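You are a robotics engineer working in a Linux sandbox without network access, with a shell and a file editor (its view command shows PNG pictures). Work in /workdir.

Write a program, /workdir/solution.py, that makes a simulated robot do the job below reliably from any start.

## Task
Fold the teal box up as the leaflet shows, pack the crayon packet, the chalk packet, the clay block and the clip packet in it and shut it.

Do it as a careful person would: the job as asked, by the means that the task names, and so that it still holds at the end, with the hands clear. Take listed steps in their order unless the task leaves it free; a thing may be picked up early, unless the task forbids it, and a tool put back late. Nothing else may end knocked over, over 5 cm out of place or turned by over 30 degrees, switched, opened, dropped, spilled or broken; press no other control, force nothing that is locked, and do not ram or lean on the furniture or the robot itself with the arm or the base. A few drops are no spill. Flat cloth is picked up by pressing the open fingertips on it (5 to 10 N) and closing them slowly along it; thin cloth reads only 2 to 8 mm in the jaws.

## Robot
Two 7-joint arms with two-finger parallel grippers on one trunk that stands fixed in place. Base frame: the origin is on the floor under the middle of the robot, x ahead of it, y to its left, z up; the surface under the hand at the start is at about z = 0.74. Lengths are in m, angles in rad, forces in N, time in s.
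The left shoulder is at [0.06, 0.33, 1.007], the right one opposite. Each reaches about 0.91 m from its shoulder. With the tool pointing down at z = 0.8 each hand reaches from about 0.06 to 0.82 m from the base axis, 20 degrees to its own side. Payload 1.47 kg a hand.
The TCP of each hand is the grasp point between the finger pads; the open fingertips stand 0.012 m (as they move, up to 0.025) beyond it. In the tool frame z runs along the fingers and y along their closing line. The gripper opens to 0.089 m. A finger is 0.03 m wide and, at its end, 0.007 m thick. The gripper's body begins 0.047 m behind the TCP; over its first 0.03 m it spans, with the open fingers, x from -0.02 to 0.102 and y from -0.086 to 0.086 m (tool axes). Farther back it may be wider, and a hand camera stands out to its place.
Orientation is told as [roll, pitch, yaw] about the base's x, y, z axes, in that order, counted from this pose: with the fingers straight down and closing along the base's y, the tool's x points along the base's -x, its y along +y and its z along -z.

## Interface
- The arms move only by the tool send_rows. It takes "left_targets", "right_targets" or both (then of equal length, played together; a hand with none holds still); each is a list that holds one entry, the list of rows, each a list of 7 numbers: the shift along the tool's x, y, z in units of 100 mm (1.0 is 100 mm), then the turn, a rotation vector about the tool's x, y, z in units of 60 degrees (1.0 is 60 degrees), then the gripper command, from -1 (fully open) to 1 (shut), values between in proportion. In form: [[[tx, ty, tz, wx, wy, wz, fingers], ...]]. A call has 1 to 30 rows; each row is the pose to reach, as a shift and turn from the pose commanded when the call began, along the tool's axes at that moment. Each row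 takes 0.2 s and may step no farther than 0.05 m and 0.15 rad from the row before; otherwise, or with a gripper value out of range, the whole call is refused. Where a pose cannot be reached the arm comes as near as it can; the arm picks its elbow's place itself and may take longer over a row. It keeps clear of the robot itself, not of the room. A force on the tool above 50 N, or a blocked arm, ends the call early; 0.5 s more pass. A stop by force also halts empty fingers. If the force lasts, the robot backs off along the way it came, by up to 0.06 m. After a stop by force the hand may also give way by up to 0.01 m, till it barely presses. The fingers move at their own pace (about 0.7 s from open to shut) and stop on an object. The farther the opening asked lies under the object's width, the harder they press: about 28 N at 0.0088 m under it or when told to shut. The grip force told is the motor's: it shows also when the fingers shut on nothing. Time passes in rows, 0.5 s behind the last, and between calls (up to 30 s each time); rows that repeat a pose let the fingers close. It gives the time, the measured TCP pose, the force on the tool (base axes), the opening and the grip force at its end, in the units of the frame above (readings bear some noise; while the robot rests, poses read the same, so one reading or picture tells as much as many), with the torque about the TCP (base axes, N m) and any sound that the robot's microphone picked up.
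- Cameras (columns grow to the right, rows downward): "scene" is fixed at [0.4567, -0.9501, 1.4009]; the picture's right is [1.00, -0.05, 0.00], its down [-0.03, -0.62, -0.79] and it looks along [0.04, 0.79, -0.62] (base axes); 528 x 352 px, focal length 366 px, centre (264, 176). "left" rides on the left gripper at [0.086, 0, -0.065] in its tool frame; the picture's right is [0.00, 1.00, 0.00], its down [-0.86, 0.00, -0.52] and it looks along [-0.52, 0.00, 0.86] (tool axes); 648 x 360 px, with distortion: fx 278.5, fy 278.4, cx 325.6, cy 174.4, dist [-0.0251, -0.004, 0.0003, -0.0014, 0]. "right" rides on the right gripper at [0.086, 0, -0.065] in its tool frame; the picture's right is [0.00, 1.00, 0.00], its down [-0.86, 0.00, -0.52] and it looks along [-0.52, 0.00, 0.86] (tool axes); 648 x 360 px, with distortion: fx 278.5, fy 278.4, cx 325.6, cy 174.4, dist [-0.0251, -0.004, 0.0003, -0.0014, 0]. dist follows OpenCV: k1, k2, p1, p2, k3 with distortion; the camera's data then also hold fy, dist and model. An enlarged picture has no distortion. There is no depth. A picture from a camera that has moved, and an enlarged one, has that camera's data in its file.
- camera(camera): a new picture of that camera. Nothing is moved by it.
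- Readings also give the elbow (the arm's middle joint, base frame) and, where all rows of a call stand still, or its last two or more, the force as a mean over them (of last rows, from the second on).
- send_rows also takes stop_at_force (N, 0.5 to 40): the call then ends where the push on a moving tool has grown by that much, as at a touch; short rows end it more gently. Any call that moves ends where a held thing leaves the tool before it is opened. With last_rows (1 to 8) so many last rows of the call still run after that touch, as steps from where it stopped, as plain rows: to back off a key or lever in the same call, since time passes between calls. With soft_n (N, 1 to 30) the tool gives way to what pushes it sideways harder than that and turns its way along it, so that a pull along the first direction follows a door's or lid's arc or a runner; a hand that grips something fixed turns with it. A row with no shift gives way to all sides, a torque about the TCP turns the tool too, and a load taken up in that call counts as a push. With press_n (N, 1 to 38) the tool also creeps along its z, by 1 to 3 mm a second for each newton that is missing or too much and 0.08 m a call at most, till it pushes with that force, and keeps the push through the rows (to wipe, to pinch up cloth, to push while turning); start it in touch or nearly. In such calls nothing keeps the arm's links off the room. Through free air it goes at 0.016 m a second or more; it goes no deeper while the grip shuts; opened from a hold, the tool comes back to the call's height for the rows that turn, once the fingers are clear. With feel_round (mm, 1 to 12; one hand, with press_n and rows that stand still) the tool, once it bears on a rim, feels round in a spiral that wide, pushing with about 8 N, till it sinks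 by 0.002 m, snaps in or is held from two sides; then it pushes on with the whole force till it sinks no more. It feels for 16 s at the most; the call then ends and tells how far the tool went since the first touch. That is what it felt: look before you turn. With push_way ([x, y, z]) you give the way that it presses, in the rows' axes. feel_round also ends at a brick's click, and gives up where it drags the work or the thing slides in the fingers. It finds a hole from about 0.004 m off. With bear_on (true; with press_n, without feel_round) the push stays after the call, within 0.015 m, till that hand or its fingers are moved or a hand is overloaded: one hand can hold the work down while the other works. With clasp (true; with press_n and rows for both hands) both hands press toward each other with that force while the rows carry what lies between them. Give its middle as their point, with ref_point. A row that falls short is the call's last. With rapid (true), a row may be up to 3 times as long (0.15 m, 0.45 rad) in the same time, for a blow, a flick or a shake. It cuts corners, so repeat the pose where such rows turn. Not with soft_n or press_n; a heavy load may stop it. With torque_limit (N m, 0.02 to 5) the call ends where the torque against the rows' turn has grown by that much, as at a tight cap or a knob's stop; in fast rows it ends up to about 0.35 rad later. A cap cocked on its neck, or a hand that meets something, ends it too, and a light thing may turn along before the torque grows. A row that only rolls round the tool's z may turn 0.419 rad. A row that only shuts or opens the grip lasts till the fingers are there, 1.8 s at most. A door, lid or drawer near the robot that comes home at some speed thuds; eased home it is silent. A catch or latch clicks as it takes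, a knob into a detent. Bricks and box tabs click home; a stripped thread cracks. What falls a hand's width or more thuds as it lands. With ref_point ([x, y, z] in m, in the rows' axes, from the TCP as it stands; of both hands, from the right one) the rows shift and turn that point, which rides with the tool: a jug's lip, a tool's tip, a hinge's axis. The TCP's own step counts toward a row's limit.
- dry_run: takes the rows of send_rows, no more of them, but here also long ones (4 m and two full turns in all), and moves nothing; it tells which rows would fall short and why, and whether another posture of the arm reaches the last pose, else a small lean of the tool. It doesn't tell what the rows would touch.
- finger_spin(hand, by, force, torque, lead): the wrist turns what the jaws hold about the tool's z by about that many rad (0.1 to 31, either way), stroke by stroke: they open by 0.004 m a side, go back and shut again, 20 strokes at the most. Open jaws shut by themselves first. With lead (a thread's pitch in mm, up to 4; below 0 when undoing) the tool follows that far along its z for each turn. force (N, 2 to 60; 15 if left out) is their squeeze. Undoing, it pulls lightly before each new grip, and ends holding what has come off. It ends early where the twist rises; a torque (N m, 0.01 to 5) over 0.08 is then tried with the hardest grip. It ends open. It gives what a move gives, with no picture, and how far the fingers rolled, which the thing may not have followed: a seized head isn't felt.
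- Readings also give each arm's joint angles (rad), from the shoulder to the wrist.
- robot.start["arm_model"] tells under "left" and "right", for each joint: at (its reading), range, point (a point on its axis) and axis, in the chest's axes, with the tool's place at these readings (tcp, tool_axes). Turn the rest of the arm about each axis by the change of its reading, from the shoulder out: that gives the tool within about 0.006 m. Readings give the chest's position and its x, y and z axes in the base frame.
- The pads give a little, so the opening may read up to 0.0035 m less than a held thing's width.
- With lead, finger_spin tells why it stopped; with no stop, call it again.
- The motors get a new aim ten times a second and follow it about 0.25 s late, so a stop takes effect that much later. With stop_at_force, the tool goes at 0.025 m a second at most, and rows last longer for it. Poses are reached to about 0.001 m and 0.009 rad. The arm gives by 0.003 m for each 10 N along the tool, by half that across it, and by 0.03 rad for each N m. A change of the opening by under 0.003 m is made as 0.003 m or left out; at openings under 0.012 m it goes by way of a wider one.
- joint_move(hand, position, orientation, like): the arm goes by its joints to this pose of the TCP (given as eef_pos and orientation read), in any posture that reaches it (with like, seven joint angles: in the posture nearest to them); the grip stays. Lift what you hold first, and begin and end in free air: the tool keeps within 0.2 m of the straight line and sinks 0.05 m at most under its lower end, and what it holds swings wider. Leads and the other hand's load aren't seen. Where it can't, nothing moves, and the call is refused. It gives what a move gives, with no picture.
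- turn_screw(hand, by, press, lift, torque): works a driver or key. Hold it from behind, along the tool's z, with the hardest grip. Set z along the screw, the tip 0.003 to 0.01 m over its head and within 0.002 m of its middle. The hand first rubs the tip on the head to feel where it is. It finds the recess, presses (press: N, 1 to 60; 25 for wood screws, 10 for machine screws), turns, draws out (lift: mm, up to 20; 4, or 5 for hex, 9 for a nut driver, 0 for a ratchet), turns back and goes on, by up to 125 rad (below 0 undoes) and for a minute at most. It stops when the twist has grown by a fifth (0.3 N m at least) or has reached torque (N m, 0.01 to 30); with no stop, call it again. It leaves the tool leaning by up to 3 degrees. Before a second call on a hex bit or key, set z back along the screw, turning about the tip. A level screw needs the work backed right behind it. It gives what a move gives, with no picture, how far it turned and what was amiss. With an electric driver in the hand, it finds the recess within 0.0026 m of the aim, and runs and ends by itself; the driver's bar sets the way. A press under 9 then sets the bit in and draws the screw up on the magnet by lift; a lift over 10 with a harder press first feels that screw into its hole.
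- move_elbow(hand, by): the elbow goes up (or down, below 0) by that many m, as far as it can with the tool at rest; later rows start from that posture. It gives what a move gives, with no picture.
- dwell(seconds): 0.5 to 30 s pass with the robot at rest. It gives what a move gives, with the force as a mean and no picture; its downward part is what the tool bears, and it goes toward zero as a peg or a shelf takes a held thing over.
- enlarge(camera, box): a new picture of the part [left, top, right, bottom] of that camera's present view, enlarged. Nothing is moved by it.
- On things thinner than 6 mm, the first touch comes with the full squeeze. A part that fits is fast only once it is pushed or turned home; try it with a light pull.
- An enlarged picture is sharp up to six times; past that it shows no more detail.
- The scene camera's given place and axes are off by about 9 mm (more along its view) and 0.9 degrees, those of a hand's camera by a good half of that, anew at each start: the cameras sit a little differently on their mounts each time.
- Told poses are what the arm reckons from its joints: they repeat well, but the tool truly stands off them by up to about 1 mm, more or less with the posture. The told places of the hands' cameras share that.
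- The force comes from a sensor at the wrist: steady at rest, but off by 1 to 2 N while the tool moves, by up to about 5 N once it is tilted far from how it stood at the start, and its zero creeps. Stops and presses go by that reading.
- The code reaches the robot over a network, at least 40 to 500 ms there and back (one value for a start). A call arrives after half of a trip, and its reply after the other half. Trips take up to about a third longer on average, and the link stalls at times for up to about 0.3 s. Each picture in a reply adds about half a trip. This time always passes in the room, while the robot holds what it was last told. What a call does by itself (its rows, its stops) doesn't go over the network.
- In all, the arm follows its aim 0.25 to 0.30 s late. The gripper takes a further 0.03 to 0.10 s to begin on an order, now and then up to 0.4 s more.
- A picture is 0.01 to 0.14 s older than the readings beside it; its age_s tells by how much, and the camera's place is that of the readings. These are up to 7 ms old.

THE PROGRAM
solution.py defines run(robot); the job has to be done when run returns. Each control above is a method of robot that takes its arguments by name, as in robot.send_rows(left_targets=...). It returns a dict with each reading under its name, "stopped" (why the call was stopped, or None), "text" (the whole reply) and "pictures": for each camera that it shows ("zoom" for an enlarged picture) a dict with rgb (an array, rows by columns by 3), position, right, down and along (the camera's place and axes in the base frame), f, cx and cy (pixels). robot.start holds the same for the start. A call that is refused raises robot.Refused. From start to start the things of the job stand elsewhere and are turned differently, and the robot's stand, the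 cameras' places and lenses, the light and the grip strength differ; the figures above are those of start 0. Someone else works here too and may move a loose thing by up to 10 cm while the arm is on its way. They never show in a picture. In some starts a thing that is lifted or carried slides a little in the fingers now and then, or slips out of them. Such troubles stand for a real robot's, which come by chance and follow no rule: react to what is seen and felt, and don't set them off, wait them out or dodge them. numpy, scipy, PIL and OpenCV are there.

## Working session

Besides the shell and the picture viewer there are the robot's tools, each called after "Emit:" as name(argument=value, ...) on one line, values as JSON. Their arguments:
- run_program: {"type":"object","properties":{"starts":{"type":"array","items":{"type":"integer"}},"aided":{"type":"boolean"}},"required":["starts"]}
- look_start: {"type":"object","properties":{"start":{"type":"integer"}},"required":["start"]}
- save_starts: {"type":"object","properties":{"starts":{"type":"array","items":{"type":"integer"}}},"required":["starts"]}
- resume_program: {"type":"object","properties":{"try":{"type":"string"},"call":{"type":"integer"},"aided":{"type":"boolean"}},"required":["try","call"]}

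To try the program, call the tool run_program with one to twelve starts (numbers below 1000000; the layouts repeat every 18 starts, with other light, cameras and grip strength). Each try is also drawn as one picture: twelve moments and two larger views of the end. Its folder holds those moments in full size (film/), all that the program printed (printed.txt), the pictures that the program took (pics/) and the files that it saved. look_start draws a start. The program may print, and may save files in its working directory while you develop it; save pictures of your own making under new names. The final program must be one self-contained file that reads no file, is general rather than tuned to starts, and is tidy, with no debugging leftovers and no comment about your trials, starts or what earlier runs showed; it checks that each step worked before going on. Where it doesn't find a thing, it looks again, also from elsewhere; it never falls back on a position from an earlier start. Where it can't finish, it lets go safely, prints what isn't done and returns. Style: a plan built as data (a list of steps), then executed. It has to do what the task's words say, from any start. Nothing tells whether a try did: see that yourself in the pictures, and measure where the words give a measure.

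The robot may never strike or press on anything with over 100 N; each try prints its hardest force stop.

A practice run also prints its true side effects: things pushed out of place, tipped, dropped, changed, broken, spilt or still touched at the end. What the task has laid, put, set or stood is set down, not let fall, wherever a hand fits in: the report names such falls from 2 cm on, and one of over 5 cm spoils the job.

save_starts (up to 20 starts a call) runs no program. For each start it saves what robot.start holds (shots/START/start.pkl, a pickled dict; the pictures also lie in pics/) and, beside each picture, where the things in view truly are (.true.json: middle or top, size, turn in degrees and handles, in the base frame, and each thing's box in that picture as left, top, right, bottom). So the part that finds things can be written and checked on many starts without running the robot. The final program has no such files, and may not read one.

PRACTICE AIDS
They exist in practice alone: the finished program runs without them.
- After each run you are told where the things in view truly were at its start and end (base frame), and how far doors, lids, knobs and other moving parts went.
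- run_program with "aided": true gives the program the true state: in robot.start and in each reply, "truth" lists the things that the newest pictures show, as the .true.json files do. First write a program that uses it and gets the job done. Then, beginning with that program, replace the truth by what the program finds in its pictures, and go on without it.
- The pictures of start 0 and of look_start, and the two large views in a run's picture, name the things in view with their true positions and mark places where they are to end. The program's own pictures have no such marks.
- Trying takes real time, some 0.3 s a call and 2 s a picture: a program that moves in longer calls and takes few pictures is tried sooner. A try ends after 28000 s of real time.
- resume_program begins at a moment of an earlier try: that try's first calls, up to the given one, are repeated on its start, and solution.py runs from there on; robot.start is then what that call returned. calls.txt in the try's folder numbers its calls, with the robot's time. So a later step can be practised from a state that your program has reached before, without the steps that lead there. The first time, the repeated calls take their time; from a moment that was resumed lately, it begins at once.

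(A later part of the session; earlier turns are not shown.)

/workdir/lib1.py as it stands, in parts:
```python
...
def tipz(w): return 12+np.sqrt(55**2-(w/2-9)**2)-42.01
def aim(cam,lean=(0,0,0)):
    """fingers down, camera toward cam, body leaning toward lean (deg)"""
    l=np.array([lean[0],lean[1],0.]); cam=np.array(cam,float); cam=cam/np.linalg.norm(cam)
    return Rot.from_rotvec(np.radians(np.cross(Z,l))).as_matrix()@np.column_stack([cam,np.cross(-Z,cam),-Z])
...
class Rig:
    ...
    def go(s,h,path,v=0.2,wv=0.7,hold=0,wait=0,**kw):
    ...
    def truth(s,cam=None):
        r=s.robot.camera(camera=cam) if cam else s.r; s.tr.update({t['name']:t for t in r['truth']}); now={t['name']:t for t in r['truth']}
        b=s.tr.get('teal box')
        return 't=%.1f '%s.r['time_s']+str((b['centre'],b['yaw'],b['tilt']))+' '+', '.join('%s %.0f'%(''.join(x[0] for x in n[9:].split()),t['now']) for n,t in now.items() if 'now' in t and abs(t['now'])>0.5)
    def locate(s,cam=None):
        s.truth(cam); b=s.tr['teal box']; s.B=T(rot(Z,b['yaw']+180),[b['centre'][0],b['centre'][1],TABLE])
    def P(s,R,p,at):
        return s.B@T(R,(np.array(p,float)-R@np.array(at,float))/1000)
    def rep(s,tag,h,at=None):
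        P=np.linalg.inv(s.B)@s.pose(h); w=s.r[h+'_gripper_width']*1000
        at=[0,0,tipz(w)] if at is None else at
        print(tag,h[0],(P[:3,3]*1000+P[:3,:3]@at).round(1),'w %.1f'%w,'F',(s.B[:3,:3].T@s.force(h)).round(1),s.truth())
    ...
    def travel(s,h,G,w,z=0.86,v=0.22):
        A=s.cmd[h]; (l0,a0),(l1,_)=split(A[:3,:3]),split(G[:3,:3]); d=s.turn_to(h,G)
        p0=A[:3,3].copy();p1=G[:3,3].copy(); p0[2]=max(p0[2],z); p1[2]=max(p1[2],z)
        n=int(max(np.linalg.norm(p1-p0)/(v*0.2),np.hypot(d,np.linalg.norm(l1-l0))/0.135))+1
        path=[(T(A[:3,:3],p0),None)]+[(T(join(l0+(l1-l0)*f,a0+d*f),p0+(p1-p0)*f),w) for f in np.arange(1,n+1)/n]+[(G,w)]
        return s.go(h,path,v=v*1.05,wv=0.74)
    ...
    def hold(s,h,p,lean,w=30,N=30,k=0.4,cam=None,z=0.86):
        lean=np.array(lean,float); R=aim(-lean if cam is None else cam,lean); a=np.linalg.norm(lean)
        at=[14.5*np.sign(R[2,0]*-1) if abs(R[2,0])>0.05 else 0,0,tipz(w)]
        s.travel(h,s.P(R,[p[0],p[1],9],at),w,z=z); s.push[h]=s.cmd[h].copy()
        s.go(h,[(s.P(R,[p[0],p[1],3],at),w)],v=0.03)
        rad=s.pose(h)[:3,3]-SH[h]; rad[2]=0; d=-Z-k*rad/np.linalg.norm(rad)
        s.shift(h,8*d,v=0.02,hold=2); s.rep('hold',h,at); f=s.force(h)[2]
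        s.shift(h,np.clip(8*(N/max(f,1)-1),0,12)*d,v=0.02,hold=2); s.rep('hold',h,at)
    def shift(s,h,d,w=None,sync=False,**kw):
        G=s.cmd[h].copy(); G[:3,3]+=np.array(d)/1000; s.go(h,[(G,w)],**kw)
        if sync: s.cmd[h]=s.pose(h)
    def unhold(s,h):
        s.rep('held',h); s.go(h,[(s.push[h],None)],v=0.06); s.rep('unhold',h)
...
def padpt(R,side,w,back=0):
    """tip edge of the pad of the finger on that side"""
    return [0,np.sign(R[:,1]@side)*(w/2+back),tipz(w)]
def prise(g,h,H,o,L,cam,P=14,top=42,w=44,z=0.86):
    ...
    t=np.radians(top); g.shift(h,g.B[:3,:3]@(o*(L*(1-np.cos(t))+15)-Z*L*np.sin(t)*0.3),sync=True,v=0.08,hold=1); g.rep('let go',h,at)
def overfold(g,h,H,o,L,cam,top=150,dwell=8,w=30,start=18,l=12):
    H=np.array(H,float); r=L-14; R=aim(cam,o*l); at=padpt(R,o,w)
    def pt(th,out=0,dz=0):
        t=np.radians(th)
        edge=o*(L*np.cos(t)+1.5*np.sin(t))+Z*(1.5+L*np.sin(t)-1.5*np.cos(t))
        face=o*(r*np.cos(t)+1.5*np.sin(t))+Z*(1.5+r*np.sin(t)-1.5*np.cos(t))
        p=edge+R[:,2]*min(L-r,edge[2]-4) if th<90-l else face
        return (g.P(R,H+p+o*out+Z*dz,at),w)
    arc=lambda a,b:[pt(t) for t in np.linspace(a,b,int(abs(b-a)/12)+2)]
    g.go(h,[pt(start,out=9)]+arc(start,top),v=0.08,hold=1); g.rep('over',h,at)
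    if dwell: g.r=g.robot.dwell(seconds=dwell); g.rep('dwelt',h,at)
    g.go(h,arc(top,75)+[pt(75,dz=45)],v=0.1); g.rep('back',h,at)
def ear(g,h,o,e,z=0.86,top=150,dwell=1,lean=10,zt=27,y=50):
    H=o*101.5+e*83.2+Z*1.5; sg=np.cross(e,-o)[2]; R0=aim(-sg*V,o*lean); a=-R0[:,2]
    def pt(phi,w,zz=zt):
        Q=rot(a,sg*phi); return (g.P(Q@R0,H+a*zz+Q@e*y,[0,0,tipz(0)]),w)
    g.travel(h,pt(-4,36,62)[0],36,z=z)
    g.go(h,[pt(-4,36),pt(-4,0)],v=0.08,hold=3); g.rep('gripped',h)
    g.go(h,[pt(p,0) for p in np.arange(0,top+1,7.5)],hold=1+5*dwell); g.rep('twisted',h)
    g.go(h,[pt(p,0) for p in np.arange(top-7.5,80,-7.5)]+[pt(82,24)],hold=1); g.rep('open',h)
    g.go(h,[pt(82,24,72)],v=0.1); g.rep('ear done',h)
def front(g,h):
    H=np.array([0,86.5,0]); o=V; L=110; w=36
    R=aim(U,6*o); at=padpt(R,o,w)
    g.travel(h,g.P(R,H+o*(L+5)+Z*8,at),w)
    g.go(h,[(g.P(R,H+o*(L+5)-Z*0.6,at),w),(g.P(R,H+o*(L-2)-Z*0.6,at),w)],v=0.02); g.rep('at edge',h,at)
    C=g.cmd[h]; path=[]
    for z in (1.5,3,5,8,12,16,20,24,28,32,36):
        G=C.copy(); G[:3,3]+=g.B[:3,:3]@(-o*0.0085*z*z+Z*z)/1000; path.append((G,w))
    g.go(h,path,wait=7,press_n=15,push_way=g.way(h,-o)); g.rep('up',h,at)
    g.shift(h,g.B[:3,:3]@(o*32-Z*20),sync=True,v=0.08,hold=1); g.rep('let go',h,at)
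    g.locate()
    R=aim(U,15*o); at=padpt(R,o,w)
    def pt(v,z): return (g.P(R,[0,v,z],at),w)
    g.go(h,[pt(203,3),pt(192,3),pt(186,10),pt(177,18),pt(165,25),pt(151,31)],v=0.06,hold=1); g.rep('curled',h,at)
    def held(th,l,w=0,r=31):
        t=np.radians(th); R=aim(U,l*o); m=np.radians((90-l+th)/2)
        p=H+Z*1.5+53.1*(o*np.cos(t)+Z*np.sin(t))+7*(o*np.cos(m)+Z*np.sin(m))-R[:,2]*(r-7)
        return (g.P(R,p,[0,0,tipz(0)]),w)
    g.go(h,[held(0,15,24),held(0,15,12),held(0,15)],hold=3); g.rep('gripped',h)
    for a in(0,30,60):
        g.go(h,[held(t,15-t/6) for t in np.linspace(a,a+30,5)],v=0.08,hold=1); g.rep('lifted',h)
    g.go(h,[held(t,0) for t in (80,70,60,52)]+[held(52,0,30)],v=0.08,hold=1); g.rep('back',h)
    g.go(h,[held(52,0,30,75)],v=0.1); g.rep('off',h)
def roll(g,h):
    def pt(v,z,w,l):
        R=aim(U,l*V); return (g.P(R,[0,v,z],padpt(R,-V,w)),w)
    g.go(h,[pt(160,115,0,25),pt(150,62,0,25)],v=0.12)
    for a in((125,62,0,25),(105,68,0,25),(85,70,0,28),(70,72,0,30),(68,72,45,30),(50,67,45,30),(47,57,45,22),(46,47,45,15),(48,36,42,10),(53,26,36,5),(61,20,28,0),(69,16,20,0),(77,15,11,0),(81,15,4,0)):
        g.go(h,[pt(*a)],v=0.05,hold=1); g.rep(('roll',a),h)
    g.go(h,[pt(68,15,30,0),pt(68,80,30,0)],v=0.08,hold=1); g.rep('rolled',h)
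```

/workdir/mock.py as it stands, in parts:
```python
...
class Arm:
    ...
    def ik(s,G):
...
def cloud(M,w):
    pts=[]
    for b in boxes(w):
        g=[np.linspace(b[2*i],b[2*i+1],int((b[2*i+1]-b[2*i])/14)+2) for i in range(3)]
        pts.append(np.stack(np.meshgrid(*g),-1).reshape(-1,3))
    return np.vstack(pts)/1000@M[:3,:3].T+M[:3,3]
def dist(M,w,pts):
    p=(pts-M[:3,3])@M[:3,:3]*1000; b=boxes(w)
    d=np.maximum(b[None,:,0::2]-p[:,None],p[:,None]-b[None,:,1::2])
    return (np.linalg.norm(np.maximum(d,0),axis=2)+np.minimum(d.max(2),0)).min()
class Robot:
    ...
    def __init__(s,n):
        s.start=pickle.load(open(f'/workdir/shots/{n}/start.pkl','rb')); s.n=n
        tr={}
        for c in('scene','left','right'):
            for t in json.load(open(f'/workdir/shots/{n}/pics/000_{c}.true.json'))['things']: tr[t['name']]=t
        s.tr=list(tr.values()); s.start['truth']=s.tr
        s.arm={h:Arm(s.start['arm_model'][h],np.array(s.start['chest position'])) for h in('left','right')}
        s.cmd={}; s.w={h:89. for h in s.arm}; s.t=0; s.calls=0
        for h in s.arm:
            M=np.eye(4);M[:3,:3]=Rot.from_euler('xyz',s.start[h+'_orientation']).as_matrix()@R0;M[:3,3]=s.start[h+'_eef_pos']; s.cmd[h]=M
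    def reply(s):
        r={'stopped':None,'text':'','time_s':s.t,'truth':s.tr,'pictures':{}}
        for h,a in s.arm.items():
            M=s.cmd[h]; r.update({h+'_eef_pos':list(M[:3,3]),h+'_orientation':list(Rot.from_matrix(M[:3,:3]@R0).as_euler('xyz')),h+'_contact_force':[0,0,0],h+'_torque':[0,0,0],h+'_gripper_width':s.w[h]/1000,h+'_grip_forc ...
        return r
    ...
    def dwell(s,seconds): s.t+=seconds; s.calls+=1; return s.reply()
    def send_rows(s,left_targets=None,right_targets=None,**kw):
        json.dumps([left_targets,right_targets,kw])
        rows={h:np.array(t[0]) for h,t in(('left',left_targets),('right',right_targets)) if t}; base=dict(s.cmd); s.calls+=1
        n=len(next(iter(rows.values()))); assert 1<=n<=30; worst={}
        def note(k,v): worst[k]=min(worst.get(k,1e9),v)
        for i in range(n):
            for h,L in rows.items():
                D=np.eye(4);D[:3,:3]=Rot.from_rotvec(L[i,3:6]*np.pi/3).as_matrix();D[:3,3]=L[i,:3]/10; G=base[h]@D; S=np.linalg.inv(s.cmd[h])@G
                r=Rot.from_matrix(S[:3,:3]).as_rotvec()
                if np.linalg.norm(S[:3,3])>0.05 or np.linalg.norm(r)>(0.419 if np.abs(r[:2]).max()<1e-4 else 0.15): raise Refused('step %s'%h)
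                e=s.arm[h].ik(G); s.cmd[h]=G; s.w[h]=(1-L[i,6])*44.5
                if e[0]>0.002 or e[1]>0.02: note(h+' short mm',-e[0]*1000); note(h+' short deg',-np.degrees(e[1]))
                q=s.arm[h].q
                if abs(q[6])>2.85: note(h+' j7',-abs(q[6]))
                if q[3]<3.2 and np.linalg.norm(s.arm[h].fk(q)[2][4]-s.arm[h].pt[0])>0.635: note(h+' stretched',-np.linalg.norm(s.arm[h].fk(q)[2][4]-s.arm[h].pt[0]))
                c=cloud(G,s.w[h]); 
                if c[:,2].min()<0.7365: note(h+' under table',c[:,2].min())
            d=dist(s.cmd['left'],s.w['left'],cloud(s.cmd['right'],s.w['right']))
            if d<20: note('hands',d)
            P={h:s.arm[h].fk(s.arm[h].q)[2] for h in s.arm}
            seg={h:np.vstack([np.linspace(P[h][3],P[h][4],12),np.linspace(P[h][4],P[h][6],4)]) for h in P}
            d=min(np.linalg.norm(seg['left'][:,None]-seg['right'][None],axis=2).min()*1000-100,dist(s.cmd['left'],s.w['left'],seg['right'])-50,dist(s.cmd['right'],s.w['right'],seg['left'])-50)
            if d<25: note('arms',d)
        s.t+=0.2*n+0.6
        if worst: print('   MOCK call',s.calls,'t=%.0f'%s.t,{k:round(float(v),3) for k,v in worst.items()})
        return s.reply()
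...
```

Emit:
resume_program(try="031_start9", call=62, aided=true)

```text
start 9: the program ran to its end; ended at 235 s after 35 calls; force stops 0; side effects: art box inner is still touched; picture: runs/032_start9/film.png
truly, at the start (base frame, m): teal box middle [0.515, -0.069, 0.741], turned 179.0 degrees; crayon packet middle [0.727, 0.292, 0.757], turned 118.0 degrees; teal box inside top [0.515, -0.071, 0.743], turned 179.0 degrees; chalk packet middle [0.686, 0.371, 0.759], turned 118.0 degrees; clay block middle [0.612, 0.231, 0.758], turned 118.0 degrees; clip packet middle [0.57, 0.311, 0.758], turned 118.0 degrees; teal box back wall middle [0.512, -0.182, 0.741], turned to -0.0 degrees (shut 90.0, open 0.0); teal box right side middle [0.387, -0.066, 0.741], turned to 0.0 degrees (shut 90.0, open 0.0); teal box right back ear middle [0.384, -0.178, 0.741], turned to 0.0 degrees (shut 90.0, open 0.0); teal box front wall middle [0.518, 0.044, 0.741], turned to -0.0 degrees (shut 90.0, open 0.0); teal box left side middle [0.643, -0.072, 0.741], turned to 0.0 degrees (shut 90.0, open 0.0); teal box left back ear middle [0.64, -0.185, 0.741], turned to 0.0 degrees (shut 90.0, open 0.0); teal box wall top middle [0.519, 0.074, 0.741], turned to -0.0 degrees (shut 90.0, open 0.0); order board middle [0.649, 0.301, 0.744], turned 118.0 degrees; teal box right front ear middle [0.39, 0.047, 0.741], turned to -0.0 degrees (shut 90.0, open 0.0); teal box lid middle [0.509, -0.29, 0.741], turned to 0.0 degrees (shut 90.0, open 0.0)
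truly, at the end (base frame, m): teal box middle [0.517, -0.08, 0.741], turned 178.0 degrees; crayon packet middle [0.727, 0.292, 0.757], turned 118.0 degrees; teal box inside top [0.517, -0.082, 0.743], turned 178.0 degrees; teal box inner wall middle [0.521, 0.025, 0.809], turned to 67.2 degrees (shut 90.0, open 0.0); teal box wall top middle [0.522, 0.041, 0.786], turned to 12.6 degrees (shut 90.0, open 0.0); teal box back wall middle [0.513, -0.194, 0.742], turned to 0.1 degrees (shut 90.0, open 0.0); teal box front wall middle [0.521, 0.023, 0.762], turned to 51.0 degrees (shut 90.0, open 0.0); teal box right back ear middle [0.439, -0.165, 0.77], turned to 81.0 degrees (shut 90.0, open 0.0); teal box left back ear middle [0.59, -0.171, 0.772], turned to 80.1 degrees (shut 90.0, open 0.0); teal box right front ear middle [0.446, 0.009, 0.77], turned to 83.4 degrees (shut 90.0, open 0.0); teal box left front ear middle [0.597, 0.005, 0.772], turned to 80.8 degrees (shut 90.0, open 0.0); teal box right side middle [0.413, -0.076, 0.768], turned to 85.2 degrees (shut 90.0, open 0.0); teal box left side middle [0.622, -0.084, 0.768], turned to 81.8 degrees (shut 90.0, open 0.0); teal box lid middle [0.509, -0.301, 0.742], turned to -0.2 degrees (shut 90.0, open 0.0); teal box right lid wing middle [0.391, -0.3, 0.742], turned to 0.0 degrees (shut 90.0, open 0.0); teal box left lid wing middle [0.626, -0.309, 0.742], turned to 0.0 degrees (shut 90.0, open 0.0)
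truly, parts that move: teal box back wall turns from 90 (shut) to 0 (open) degrees: -0 at the start, -0.5 to 0.3 on the way, 0.1 at the end; teal box right side turns from 90 (shut) to 0 (open) degrees: 0 at the start, 0 to 85.3 on the way, 85.2 at the end; teal box right back ear turns from 90 (shut) to 0 (open) degrees: 0 at the start, -8 to 151.2 on the way, 81 at the end; teal box front wall turns from 90 (shut) to 0 (open) degrees: -0 at the start, -0.2 to 91.2 on the way, 51 at the end; teal box left side turns from 90 (shut) to 0 (open) degrees: 0 at the start, 0 to 84.5 on the way, 81.8 at the end; teal box left back ear turns from 90 (shut) to 0 (open) degrees: 0 at the start, -4.3 to 149.8 on the way, 80.1 at the end; teal box wall top turns from 90 (shut) to 0 (open) degrees: -0 at the start, -0 to 27.3 on the way, 12.6 at the end; teal box right front ear turns from 90 (shut) to 0 (open) degrees: -0 at the start, -8 to 150.3 on the way, 83.4 at the end
[-0.4 86.4 62.7] w 45.1 F [0.7 0.2 4.2] t=217.7 ([0.517, -0.081, 0.741], 178.0, 0) wt 12, iw 61, fw 83, rbe 81, rfe 88, lbe 80, lfe 88, rs 79, ls 77
('roll', (50, 67, 45, 30)) l [-0.4 69.5 57.1] w 45.5 F [0.1 2.4 4.4] t=218.9 ([0.517, -0.081, 0.741], 178.0, 0) wt 13, iw 65, fw 91, rbe 81, rfe 94, lfe 93, lbe 80, rs 79, ls 78
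('roll', (47, 57, 45, 22)) l [-0.4 67.  52.1] w 46.5 F [-2.2  3.   9.2] t=220.4 ([0.517, -0.081, 0.741], 178.0, 0) wt 12, iw 79, fw 91, rbe 81, rfe 92, lfe 92, lbe 80, rs 79, ls 78
('roll', (46, 47, 45, 15)) l [-0.4 66.2 48.1] w 47.6 F [-3.8  4.4 14.1] t=222.2 ([0.517, -0.081, 0.741], 178.0, 0) wt 10, iw 90, fw 91, rfe 92, rbe 81, lfe 92, lbe 80, rs 79, ls 79
('roll', (48, 36, 42, 10)) l [-0.5 66.8 44.9] w 45.8 F [-5.3  5.4 22.4] t=223.7 ([0.517, -0.081, 0.741], 178.0, 0) wt 10, iw 98, fw 91, rfe 91, rbe 81, lfe 91, lbe 80, rs 80, ls 80
('roll', (53, 26, 36, 5)) l [-0.3 67.  42.2] w 45.5 F [-9.7  6.5 31.5] t=224.7 ([0.517, -0.081, 0.741], 178.0, 0) iw 103, wt 10, fw 91, rfe 91, rbe 81, lfe 91, lbe 80, rs 81, ls 81
('roll', (61, 20, 28, 0)) l [-0.2 67.8 39.9] w 45.1 F [-8.9  2.5 31.2] t=225.8 ([0.517, -0.081, 0.741], 178.0, 0) iw 107, wt 12, fw 90, rfe 90, lfe 90, rbe 81, lbe 80, rs 82, ls 82
('roll', (69, 16, 20, 0)) l [-0.1 68.5 36.6] w 45.1 F [-6.5 -3.3 29.9] t=226.8 ([0.517, -0.081, 0.741], 178.0, 0) iw 110, wt 15, fw 90, rfe 90, lfe 90, rbe 81, lbe 80, rs 82, ls 82
('roll', (77, 15, 11, 0)) l [-0.  70.2 34. ] w 41.3 F [-3.4 -5.9 28.3] t=228.3 ([0.517, -0.081, 0.741], 178.0, 0) wt 21, iw 113, fw 90, rfe 90, lfe 90, rbe 81, lbe 80, rs 84, ls 84
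('roll', (81, 15, 4, 0)) l [-0.  72.8 34. ] w 35.3 F [-5.2 -3.2 29.9] t=229.3 ([0.517, -0.081, 0.741], 178.0, 0) wt 27, iw 114, fw 89, rfe 90, lfe 90, rbe 81, lbe 80, rs 84, ls 84
rolled l [-0.7 83.2 79.6] w 30.1 F [ 0.6  0.3 -0.4] t=232.9 ([0.517, -0.08, 0.741], 178.0, 0) iw 67, wt 13, rbe 81, fw 51, lbe 80, rfe 84, lfe 81, rs 85, ls 82
t=232.9 ([0.517, -0.08, 0.741], 178.0, 0) iw 67, wt 13, rbe 81, fw 51, lbe 80, rfe 84, lfe 81, rs 85, ls 82
held r [ -1.4 -35.4   6.5] w 31.8 F [ 1.  -1.3 23.4] t=232.9 ([0.517, -0.08, 0.741], 178.0, 0) iw 67, wt 13, rbe 81, fw 51, lbe 80, rfe 84, lfe 81, rs 85, ls 82
   >> stopped in row 2 (right hand): the held thing left the tool; the commanded pose is now the measured one
   (going on after row 2 )
unhold r [ -3.1 -32.2  15.1] w 29.7 F [0.1 0.1 0.5] t=235.0 ([0.517, -0.08, 0.741], 178.0, 0) iw 67, wt 13, fw 51, rbe 81, lbe 80, rfe 83, lfe 81, rs 85, ls 82
```

```bash
cd /workdir; sed 's/, rbe 8.//; s/, lbe 8.//' runs/032_start9/printed.txt | cut -c1-190 | head -22
```

```text
hold r [ -0.1 -55.5   3.2] w 30.8 F [-1.   0.7 15.6] t=183.3 ([0.514, -0.071, 0.741], 178.0, 0) rbe 81, rs 79, ls 80, wt 1, lfe 80, rfe 81
hold r [ -1.2 -55.2   2.4] w 30.4 F [-2.8  1.9 29.4] t=185.3 ([0.514, -0.071, 0.741], 178.0, 0) rbe 81, rs 79, ls 80, wt 1, lfe 80, rfe 81
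at edge l [  0.3 196.7   1. ] w 36.7 F [-1.1  4.8  3.6] t=188.8 ([0.514, -0.071, 0.741], 178.0, 0) wt 1, rs 79, lfe 80, ls 80, rfe 81
up l [  1.7 182.6  35.2] w 38.1 F [ 0.8 12.3  3.3] t=193.0 ([0.515, -0.074, 0.741], 178.0, 0) iw 15, wt 17, fw 4, rs 79, lfe 80, rfe 81, ls 80
let go l [  0.5 205.4  15.8] w 36.0 F [ 0.3  0.4 -0.2] t=194.4 ([0.515, -0.074, 0.741], 178.0, 0) wt 2, rs 79, ls 80, lfe 80, rfe 81
curled l [  5.5 163.6  39.5] w 39.9 F [-2.7 22.5 20.3] t=197.8 ([0.518, -0.087, 0.741], 178.0, 0) iw 41, wt 10, rs 79, lfe 80, rfe 80, ls 80
gripped l [ -0.1 146.   30.1] w 3.2 F [ 1.2 -3.2  2.2] t=200.1 ([0.517, -0.082, 0.741], 178.0, 0) iw 56, wt 16, fw 1, rfe 80, lfe 80, rs 79, ls 80
lifted l [ -1.1 138.2  54.5] w 3.2 F [ 1.1 -2.4 -3.8] t=201.9 ([0.517, -0.081, 0.741], 178.0, 0) iw 43, wt 11, fw 25, rfe 80, lfe 80, rs 79, ls 80
lifted l [ -1.  117.5  76.9] w 2.8 F [-0.9  0.7 -4.5] t=203.7 ([0.517, -0.081, 0.742], 178.0, 0) iw 27, wt 6, fw 53, rfe 80, lfe 80, rs 79, ls 80
lifted l [-1.1 87.5 87.9] w 2.8 F [-4.1  4.8  2.5] t=205.6 ([0.517, -0.081, 0.741], 178.0, 0) iw 9, fw 82, rfe 88, rs 79, lfe 88, ls 78
back l [ -0.4 122.   73. ] w 30.1 F [0.5 0.6 0.1] t=207.8 ([0.517, -0.081, 0.741], 178.0, 0) iw 28, wt 5, fw 43, rfe 81, lfe 81, rs 79, ls 78
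off l [ -0.  121.2 117.1] w 30.1 F [-0.1  0.3  0.4] t=209.0 ([0.517, -0.081, 0.741], 178.0, 0) iw 27, wt 4, rs 79, ls 78, fw 38, rfe 81, lfe 81
('roll', (125, 62, 0, 25)) l [  0.2 125.6  62.6] w 0.0 F [-0.   3.   3.8] t=212.5 ([0.517, -0.081, 0.741], 178.0, 0) iw 60, wt 10, fw 44, rfe 81, lfe 81, rs 79, ls 78
('roll', (105, 68, 0, 25)) l [  0.2 105.4  69.2] w 0.0 F [-0.   3.   3.6] t=213.9 ([0.517, -0.081, 0.741], 178.0, 0) iw 58, wt 11, fw 62, rfe 82, lfe 82, rs 79, ls 78
('roll', (85, 70, 0, 28)) l [-0.  84.9 70.8] w 0.0 F [0.2 2.1 4.1] t=215.1 ([0.517, -0.081, 0.741], 178.0, 0) iw 55, wt 11, fw 79, rfe 87, lfe 87, rs 79, ls 77
('roll', (70, 72, 0, 30)) l [-0.8 70.5 71.6] w 0.0 F [1.4 2.6 1.6] t=216.3 ([0.517, -0.081, 0.741], 178.0, 0) iw 48, wt 10, fw 91, rfe 95, lfe 94, rs 79, ls 77
('roll', (68, 72, 45, 30)) l [-0.4 86.4 62.7] w 45.1 F [0.7 0.2 4.2] t=217.7 ([0.517, -0.081, 0.741], 178.0, 0) wt 12, iw 61, fw 83, rfe 88, lfe 88, rs 79, ls 77
('roll', (50, 67, 45, 30)) l [-0.4 69.5 57.1] w 45.5 F [0.1 2.4 4.4] t=218.9 ([0.517, -0.081, 0.741], 178.0, 0) wt 13, iw 65, fw 91, rfe 94, lfe 93, rs 79, ls 78
('roll', (47, 57, 45, 22)) l [-0.4 67.  52.1] w 46.5 F [-2.2  3.   9.2] t=220.4 ([0.517, -0.081, 0.741], 178.0, 0) wt 12, iw 79, fw 91, rfe 92, lfe 92, rs 79, ls 78
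('roll', (46, 47, 45, 15)) l [-0.4 66.2 48.1] w 47.6 F [-3.8  4.4 14.1] t=222.2 ([0.517, -0.081, 0.741], 178.0, 0) wt 10, iw 90, fw 91, rfe 92, lfe 92, rs 79, ls 79
('roll', (48, 36, 42, 10)) l [-0.5 66.8 44.9] w 45.8 F [-5.3  5.4 22.4] t=223.7 ([0.517, -0.081, 0.741], 178.0, 0) wt 10, iw 98, fw 91, rfe 91, lfe 91, rs 80, ls 80
('roll', (53, 26, 36, 5)) l [-0.3 67.  42.2] w 45.5 F [-9.7  6.5 31.5] t=224.7 ([0.517, -0.081, 0.741], 178.0, 0) iw 103, wt 10, fw 91, rfe 91, lfe 91, rs 81, ls 81
```

```bash
cd /workdir; python3 - <<'E'
s=open('lib1.py').read()
s=s.replace("def overfold(g,h,H,o,L,cam,top=150,dwell=8,","def overfold(g,h,H,o,L,cam,top=160,dwell=9,")
s=s.replace("dwell=1,lean=10,zt=27","dwell=1,lean=2,zt=27")
s=s.replace("g.travel(h,pt(-4,36,62)[0],36,z=z)","g.travel(h,pt(-10,56,62)[0],56,z=z)").replace("g.go(h,[pt(-4,36),pt(-4,0)],v=0.08,hold=3)","g.go(h,[pt(-10,56),pt(-10,0)],v=0.08,hold=3)")
s=s.replace("for z in (1.5,3,5,8,12,16,20,24,28,32,36):","for z in (1.5,3,5,8,12,16,20,24,28,32,36,40,44,48,52):").replace("(o*32-Z*20)","(o*42-Z*25)")
s=s.replace("[pt(203,3),pt(192,3),pt(186,10),pt(177,18),pt(165,25),pt(151,31)]","[pt(203,3),pt(192,3),pt(187,7),pt(181,19),pt(171,30),pt(159,38),pt(149,41)]")
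s=s.replace("m=np.radians((90-l+th)/2)","m=np.radians(90-l)").replace("g.go(h,[held(0,15,24),held(0,15,12),held(0,15)],hold=3)","g.go(h,[held(0,15,24,40),held(0,15,16),held(0,15)],hold=3)")
s+='''def back(g,h):
    H=np.array([0,-86.5,1.5])
    def held(th,l,w=0,r=18):
        t=np.radians(th); R=aim(U,l*V)
        return (g.P(R,H+215.5*(-V*np.cos(t)+Z*np.sin(t))-R[:,2]*r,[0,0,tipz(0)]),w)
    lean=lambda t:np.interp(t,[0,30,90],[5,10,40])
    g.travel(h,held(0,5,36,56)[0],36)
    g.go(h,[held(0,5,36),held(0,5)],v=0.08,hold=3); g.rep('gripped',h)
    for a in(0,30,60):
        g.go(h,[held(t,lean(t)) for t in np.linspace(a,a+30,5)],v=0.12,hold=1); g.rep('lifted',h)
    g.go(h,[],hold=15); g.rep('dwelt',h)
    g.go(h,[held(t,40) for t in (80,70,60,52)]+[held(52,40,50)],v=0.1,hold=1); g.rep('back',h)
    g.go(h,[held(52,40,50,65)],v=0.1); g.rep('off',h)
def shut(g,h):
    w=50
    def pt(v,z,l):
        R=aim(-V,-l*V); return (g.P(R,[0,v,z],[-14.5,0,tipz(w)]),w)
    g.travel(h,pt(-270,200,20)[0],w,z=1.02)
    g.go(h,[pt(-260,135,20)]); g.rep('behind',h)
    for a in((-215,140,20),(-170,165,20),(-120,180,20),(-80,185,15)):
        g.go(h,[pt(*a)],v=0.08); g.rep(('shut',a),h)
    for al in(15,30,45,55,62,68,73,78,84,90,92):
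        t=np.radians(al); r=130
        g.go(h,[pt(-86.5+r*np.sin(t)-1.5*np.cos(t),54.6+r*np.cos(t)+1.5*np.sin(t),10)],v=0.06,hold=1); g.rep(('shut',al),h)
    g.r=g.robot.dwell(seconds=5); g.rep('dwelt',h)
    for d in(5,10,30,60): g.shift(h,Z*d,v=0.04,hold=2); g.rep('up',h)
'''
open('lib1.py','w').write(s)
E
cat > body.py <<'E'
def s1(g):
    g.locate('scene')
    g.hold('left',[55,50],25*V); g.locate()
    prise(g,'right',[-101.5,50,0],-U,53,-V)
    g.locate(); overfold(g,'right',[-101.5,-20,0],-U,53,-V)
    g.locate(); g.travel('right',g.P(aim(-V),[0,-150,110],[0,0,0]),44)
    g.unhold('left'); g.hold('left',[-45,50],25*V,z=0.76); g.locate()
    g.travel('right',g.P(aim(-V),[170,-120,110],[0,0,0]),44)
    prise(g,'right',[101.5,50,0],U,53,-V)
    g.locate(); overfold(g,'right',[101.5,-20,0],U,53,-V,top=163)
def s2(g):
    g.travel('right',g.P(aim(-V),[130,-120,110],[0,0,0]),56)
    g.unhold('left'); g.hold('left',[20,122],30*V,w=60,z=0.76)
    g.locate(); ear(g,'right',U,-V)
    g.locate(); ear(g,'right',-U,-V)
    g.travel('right',g.P(aim(-V),[0,-150,110],[0,0,0]),60)
    g.unhold('left'); g.travel('left',g.P(aim(V),[-110,150,110],[0,0,0]),56)
    g.locate(); g.hold('right',[0,-120],-18*V,w=60,cam=-V); g.locate()
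    ear(g,'left',-U,V)
    g.locate(); ear(g,'left',U,V)
    g.travel('left',g.P(aim(U),[0,200,110],[0,0,0]),36)
    g.unhold('right')
def s3(g):
    g.locate(); g.hold('right',[0,-55],-25*V,w=30,cam=-V,z=0.76)
    g.locate(); front(g,'left')
    g.locate(); roll(g,'left')
    g.unhold('right')
def s4(g):
    g.travel('right',g.P(aim(-V),[-140,-300,110],[0,0,0]),44)
    g.locate(); g.hold('left',[50,-195],25*V); g.locate()
    prise(g,'right',[-97,-215,0],-U,43,-V)
    g.locate(); overfold(g,'right',[-97,-262,0],-U,43,-V,top=155,dwell=5)
    g.locate(); g.travel('right',g.P(aim(-V),[0,-380,110],[0,0,0]),44)
    g.unhold('left'); g.hold('left',[-45,-195],25*V,z=0.76); g.locate()
    g.travel('right',g.P(aim(-V),[160,-350,110],[0,0,0]),44)
    prise(g,'right',[97,-215,0],U,43,-V)
    g.locate(); overfold(g,'right',[97,-262,0],U,43,-V,top=158,dwell=5)
    g.travel('right',g.P(aim(U),[60,-400,110],[0,0,0]),44)
    g.unhold('left'); g.hold('left',[0,-185],25*V,w=0,cam=U,z=0.8); g.locate()
    prise(g,'right',[0,-302,0],-V,44,U)
    g.locate(); overfold(g,'right',[0,-302,0],-V,44,U,top=172,dwell=8,w=20,l=20)
    g.unhold('left')
def s5(g):
    g.locate(); g.hold('left',[0,30],20*V,w=40); g.locate()
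    back(g,'right')
    g.unhold('left')
    R=aim(U,30*V); g.travel('left',g.P(R,[0,100,45],padpt(R,-V,0,4.3)),0); g.go('left',[(g.P(R,[0,88.5,45],padpt(R,-V,0,4.3)),0)],v=0.03)
    g.locate(); shut(g,'right')
    print(g.truth('scene'))
E
printf "def run(robot):\n    g=Rig(robot)\n    for s in(s1,s2,s3,s4,s5): s(g)\n" > main.py; cat lib1.py body.py main.py > solution.py; python3 mock.py 9 > /tmp/m.txt; grep -B1 -E "MOCK|==|Error|line" /tmp/m.txt | cut -c1-120
```

```text
   MOCK call 5 t=11 {'left under table': 0.735}
hold l [52.3 51.8 -5. ] w 30.0 F [0. 0. 0.] t=11.4 ([0.515, -0.069, 0.741], 179.0, 0) 
   MOCK call 6 t=13 {'left under table': 0.723}
hold l [ 48.3  54.4 -17. ] w 30.0 F [0. 0. 0.] t=13.2 ([0.515, -0.069, 0.741], 179.0, 0) 
   MOCK call 7 t=18 {'hands': 18.142}
--
held l [ 48.3  41.3 -10.9] w 30.0 F [0. 0. 0.] t=47.4 ([0.515, -0.069, 0.741], 179.0, 0) 
   MOCK call 16 t=49 {'left under table': 0.731}
unhold l [55.  36.9 15.1] w 30.0 F [0. 0. 0.] t=48.6 ([0.515, -0.069, 0.741], 179.0, 0) 
   MOCK call 19 t=53 {'left under table': 0.735}
hold l [-47.5  52.   -5. ] w 30.0 F [0. 0. 0.] t=52.6 ([0.515, -0.069, 0.741], 179.0, 0) 
   MOCK call 20 t=54 {'left under table': 0.723}
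--
held l [-51.2  41.9 -10.9] w 30.0 F [0. 0. 0.] t=83.4 ([0.515, -0.069, 0.741], 179.0, 0) 
   MOCK call 30 t=85 {'left under table': 0.731}
unhold l [-45.   36.9  15.1] w 30.0 F [0. 0. 0.] t=84.6 ([0.515, -0.069, 0.741], 179.0, 0) 
   MOCK call 33 t=89 {'left under table': 0.735}
hold l [ 17.2 123.6  -5. ] w 60.0 F [0. 0. 0.] t=88.6 ([0.515, -0.069, 0.741], 179.0, 0) 
   MOCK call 34 t=90 {'left under table': 0.723}
--
gripped r [-111.1 -132.4   28.2] w 0.0 F [0. 0. 0.] t=115.0 ([0.515, -0.069, 0.741], 179.0, 0) 
   MOCK call 43 t=121 {'hands': 15.818}
twisted r [-77.5 -39.9  29.4] w 0.0 F [0. 0. 0.] t=121.2 ([0.515, -0.069, 0.741], 179.0, 0) 
   MOCK call 44 t=124 {'hands': 16.019}
--
held l [ 13.  113.4  -9.8] w 60.0 F [0. 0. 0.] t=128.4 ([0.515, -0.069, 0.741], 179.0, 0) 
   MOCK call 47 t=130 {'left under table': 0.731}
unhold l [ 20.  109.4  16.2] w 60.0 F [0. 0. 0.] t=129.6 ([0.515, -0.069, 0.741], 179.0, 0) 
   MOCK call 52 t=140 {'right under table': 0.735}
hold r [  -3. -121.   -5.] w 60.0 F [0. 0. 0.] t=140.4 ([0.515, -0.069, 0.741], 179.0, 0) 
   MOCK call 53 t=142 {'right under table': 0.723}
--
held r [  -7.6 -108.8  -12.5] w 60.0 F [0. 0. 0.] t=173.4 ([0.515, -0.069, 0.741], 179.0, 0) 
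   MOCK call 65 t=175 {'right under table': 0.732}
unhold r [   0.  -106.2   13.5] w 60.0 F [0. 0. 0.] t=174.6 ([0.515, -0.069, 0.741], 179.0, 0) 
   MOCK call 68 t=178 {'right under table': 0.735}
hold r [ -2.9 -56.4  -5. ] w 30.0 F [0. 0. 0.] t=178.4 ([0.515, -0.069, 0.741], 179.0, 0) 
   MOCK call 69 t=180 {'right under table': 0.723}
--
held r [ -7.2 -45.3 -10.9] w 30.0 F [0. 0. 0.] t=222.8 ([0.515, -0.069, 0.741], 179.0, 0) 
   MOCK call 97 t=224 {'right under table': 0.731}
unhold r [  0.  -41.9  15.1] w 30.0 F [0. 0. 0.] t=224.0 ([0.515, -0.069, 0.741], 179.0, 0) 
   MOCK call 101 t=233 {'left under table': 0.735}
hold l [  47.9 -192.6   -5. ] w 30.0 F [0. 0. 0.] t=232.8 ([0.515, -0.069, 0.741], 179.0, 0) 
   MOCK call 102 t=235 {'left under table': 0.723}
--
held l [  44.8 -202.1  -10.9] w 30.0 F [0. 0. 0.] t=257.0 ([0.515, -0.069, 0.741], 179.0, 0) 
   MOCK call 111 t=258 {'left under table': 0.731}
unhold l [  50.  -208.1   15.1] w 30.0 F [0. 0. 0.] t=258.2 ([0.515, -0.069, 0.741], 179.0, 0) 
   MOCK call 114 t=262 {'left under table': 0.735}
hold l [ -46.8 -192.4   -5. ] w 30.0 F [0. 0. 0.] t=262.2 ([0.515, -0.069, 0.741], 179.0, 0) 
   MOCK call 115 t=264 {'left under table': 0.723}
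--
held l [ -49.6 -201.6  -10.9] w 30.0 F [0. 0. 0.] t=290.2 ([0.515, -0.069, 0.741], 179.0, 0) 
   MOCK call 125 t=291 {'left under table': 0.731}
unhold l [ -45.  -208.1   15.1] w 30.0 F [0. 0. 0.] t=291.4 ([0.515, -0.069, 0.741], 179.0, 0) 
   MOCK call 128 t=297 {'left under table': 0.732}
hold l [  -2.  -182.5   -5. ] w 0.0 F [0. 0. 0.] t=297.2 ([0.515, -0.069, 0.741], 179.0, 0) 
   MOCK call 129 t=299 {'left under table': 0.72}
--
held l [  -5.1 -178.8  -17. ] w 0.0 F [0. 0. 0.] t=323.0 ([0.515, -0.069, 0.741], 179.0, 0) 
   MOCK call 137 t=324 {'left under table': 0.729}
unhold l [  -0. -185.    9.] w 0.0 F [0. 0. 0.] t=324.2 ([0.515, -0.069, 0.741], 179.0, 0) 
   MOCK call 140 t=330 {'left under table': 0.735}
hold l [-2.5 32.  -5. ] w 40.0 F [0. 0. 0.] t=330.4 ([0.515, -0.069, 0.741], 179.0, 0) 
   MOCK call 141 t=332 {'left under table': 0.723}
--
held l [ -6.3  21.3 -12. ] w 40.0 F [0. 0. 0.] t=351.2 ([0.515, -0.069, 0.741], 179.0, 0) 
   MOCK call 150 t=352 {'left under table': 0.731}
unhold l [-0.  16.4 14. ] w 40.0 F [0. 0. 0.] t=352.4 ([0.515, -0.069, 0.741], 179.0, 0) 
   MOCK call 151 t=356 {'hands': 13.365}
--
('shut', 84) r [ 0.  28.4 67.2] w 50.0 F [0. 0. 0.] t=378.4 ([0.515, -0.069, 0.741], 179.0, 0) 
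   MOCK call 168 t=380 {'hands': 16.963}
('shut', 90) r [ 0.  29.2 53.6] w 50.0 F [0. 0. 0.] t=379.6 ([0.515, -0.069, 0.741], 179.0, 0) 
   MOCK call 169 t=381 {'hands': 14.718}
--
dwelt r [ 0.  29.2 49. ] w 50.0 F [0. 0. 0.] t=385.6 ([0.515, -0.069, 0.741], 179.0, 0) 
   MOCK call 171 t=387 {'hands': 17.218}
up r [ 0.  29.2 54. ] w 50.0 F [0. 0. 0.] t=386.8 ([0.515, -0.069, 0.741], 179.0, 0) 
   MOCK call 172 t=388 {'hands': 19.718}
--
t=392.6 ([0.515, -0.069, 0.741], 179.0, 0) 
== start 9 calls 175 t 393
```

```bash
cd /workdir; python3 - <<'E'
s=open('mock.py').read()
s=s.replace("""                e=s.arm[h].ik(G); s.cmd[h]=G; s.w[h]=(1-L[i,6])*44.5""","""                s.cmd[h]=G; s.w[h]=(1-L[i,6])*44.5; G=G.copy(); pen=0.743-cloud(G,s.w[h])[:,2].min(); s.f[h]=max(0,pen*1900)
                G[2,3]+=max(0,pen); s.at[h]=G; e=s.arm[h].ik(G)""")
s=s.replace("""                c=cloud(G,s.w[h]); 
                if c[:,2].min()<0.7365: note(h+' under table',c[:,2].min())
""","")
s=s.replace("s.cmd[h]=M\n","s.cmd[h]=M\n        s.at=dict(s.cmd); s.f={h:0 for h in s.arm}\n").replace("M=s.cmd[h]; r.update","M=s.at[h]; r.update").replace("h+'_contact_force':[0,0,0]","h+'_contact_force':[0,0,s.f[h]]")
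s=s.replace("d=dist(s.cmd['left'],s.w['left'],cloud(s.cmd['right'],s.w['right']))","d=dist(s.at['left'],s.w['left'],cloud(s.at['right'],s.w['right']))").replace("dist(s.cmd['left'],s.w['left'],seg","dist(s.at['left'],s.w['left'],seg").replace("dist(s.cmd['right'],s.w['right'],seg","dist(s.at['right'],s.w['right'],seg")
open('mock.py','w').write(s)
E
python3 mock.py 9 > /tmp/m.txt; grep -A1 -E "MOCK|==|Error|line" /tmp/m.txt | cut -c1-80
```

```text
   MOCK call 7 t=18 {'hands': 12.571}
at edge r [-152.5   50.     3.6] w 44.0 F [0.  0.  7.5] t=23.4 ([0.515, -0.069, 
--
   MOCK call 12 t=33 {'hands': 18.78}
over r [-65.4 -20.   16.2] w 30.0 F [0. 0. 0.] t=33.2 ([0.515, -0.069, 0.741], 1
--
   MOCK call 14 t=45 {'hands': 18.78}
back r [-113.8  -20.    83.6] w 30.0 F [0. 0. 0.] t=45.2 ([0.515, -0.069, 0.741]
--
   MOCK call 26 t=69 {'hands': 18.156}
over r [ 64.6 -20.   14.3] w 30.0 F [0. 0. 0.] t=68.8 ([0.515, -0.069, 0.741], 1
--
   MOCK call 28 t=81 {'hands': 18.156}
back r [113.8 -20.   83.6] w 30.0 F [0. 0. 0.] t=80.8 ([0.515, -0.069, 0.741], 1
--
   MOCK call 43 t=120 {'hands': 16.748}
twisted r [-77.5 -39.9  29.4] w 0.0 F [0. 0. 0.] t=119.6 ([0.515, -0.069, 0.741]
   MOCK call 44 t=122 {'hands': 16.748}
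open r [-52.9 -90.2  29.6] w 24.0 F [0. 0. 0.] t=122.4 ([0.515, -0.069, 0.741], 
--
   MOCK call 105 t=239 {'hands': 13.935}
prised r [-127.  -215.    28.5] w 44.0 F [0. 0. 0.] t=238.8 ([0.515, -0.069, 0.7
--
   MOCK call 107 t=244 {'hands': 17.81}
over r [ -71.4 -262.    15.1] w 30.0 F [0. 0. 0.] t=244.2 ([0.515, -0.069, 0.741
--
   MOCK call 109 t=252 {'hands': 17.81}
back r [-106.7 -262.    74. ] w 30.0 F [0. 0. 0.] t=252.0 ([0.515, -0.069, 0.741
--
   MOCK call 119 t=270 {'hands': 16.182}
prised r [ 127.  -215.    28.5] w 44.0 F [0. 0. 0.] t=269.8 ([0.515, -0.069, 0.7
--
   MOCK call 121 t=275 {'hands': 18.656}
over r [  70.7 -262.    13.8] w 30.0 F [0. 0. 0.] t=275.2 ([0.515, -0.069, 0.741
--
   MOCK call 123 t=283 {'hands': 18.656}
back r [ 106.7 -262.    74. ] w 30.0 F [0. 0. 0.] t=283.0 ([0.515, -0.069, 0.741
--
   MOCK call 134 t=307 {'hands': 16.368}
over r [   0.  -272.5    7.2] w 20.0 F [0. 0. 0.] t=307.4 ([0.515, -0.069, 0.741
--
   MOCK call 136 t=319 {'hands': 16.368}
back r [   0.  -311.2   75.1] w 20.0 F [0. 0. 0.] t=318.6 ([0.515, -0.069, 0.741
--
   MOCK call 146 t=339 {'hands': 9.968, 'arms': 13.768}
lifted r [  0.  -74.9 230.8] w 0.0 F [0. 0. 0.] t=339.0 ([0.515, -0.069, 0.741],
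   MOCK call 147 t=343 {'hands': 9.968, 'arms': 13.795}
dwelt r [  0.  -74.9 230.8] w 0.0 F [0. 0. 0.] t=342.6 ([0.515, -0.069, 0.741], 
--
   MOCK call 151 t=351 {'hands': 13.365}
behind r [   0.  -273.6  130. ] w 50.0 F [0. 0. 0.] t=357.2 ([0.515, -0.069, 0.7
--
   MOCK call 168 t=375 {'hands': 16.963}
('shut', 90) r [ 0.  29.2 53.6] w 50.0 F [0. 0. 0.] t=374.6 ([0.515, -0.069, 0.7
   MOCK call 169 t=376 {'hands': 14.718}
('shut', 92) r [ 0.  29.2 49. ] w 50.0 F [0. 0. 0.] t=375.6 ([0.515, -0.069, 0.7
--
   MOCK call 171 t=382 {'hands': 17.218}
up r [ 0.  29.2 54. ] w 50.0 F [0. 0. 0.] t=381.8 ([0.515, -0.069, 0.741], 179.0
   MOCK call 172 t=383 {'hands': 19.718}
up r [ 0.  29.2 64. ] w 50.0 F [0. 0. 0.] t=383.2 ([0.515, -0.069, 0.741], 179.0
--
== start 9 calls 175 t 388
```

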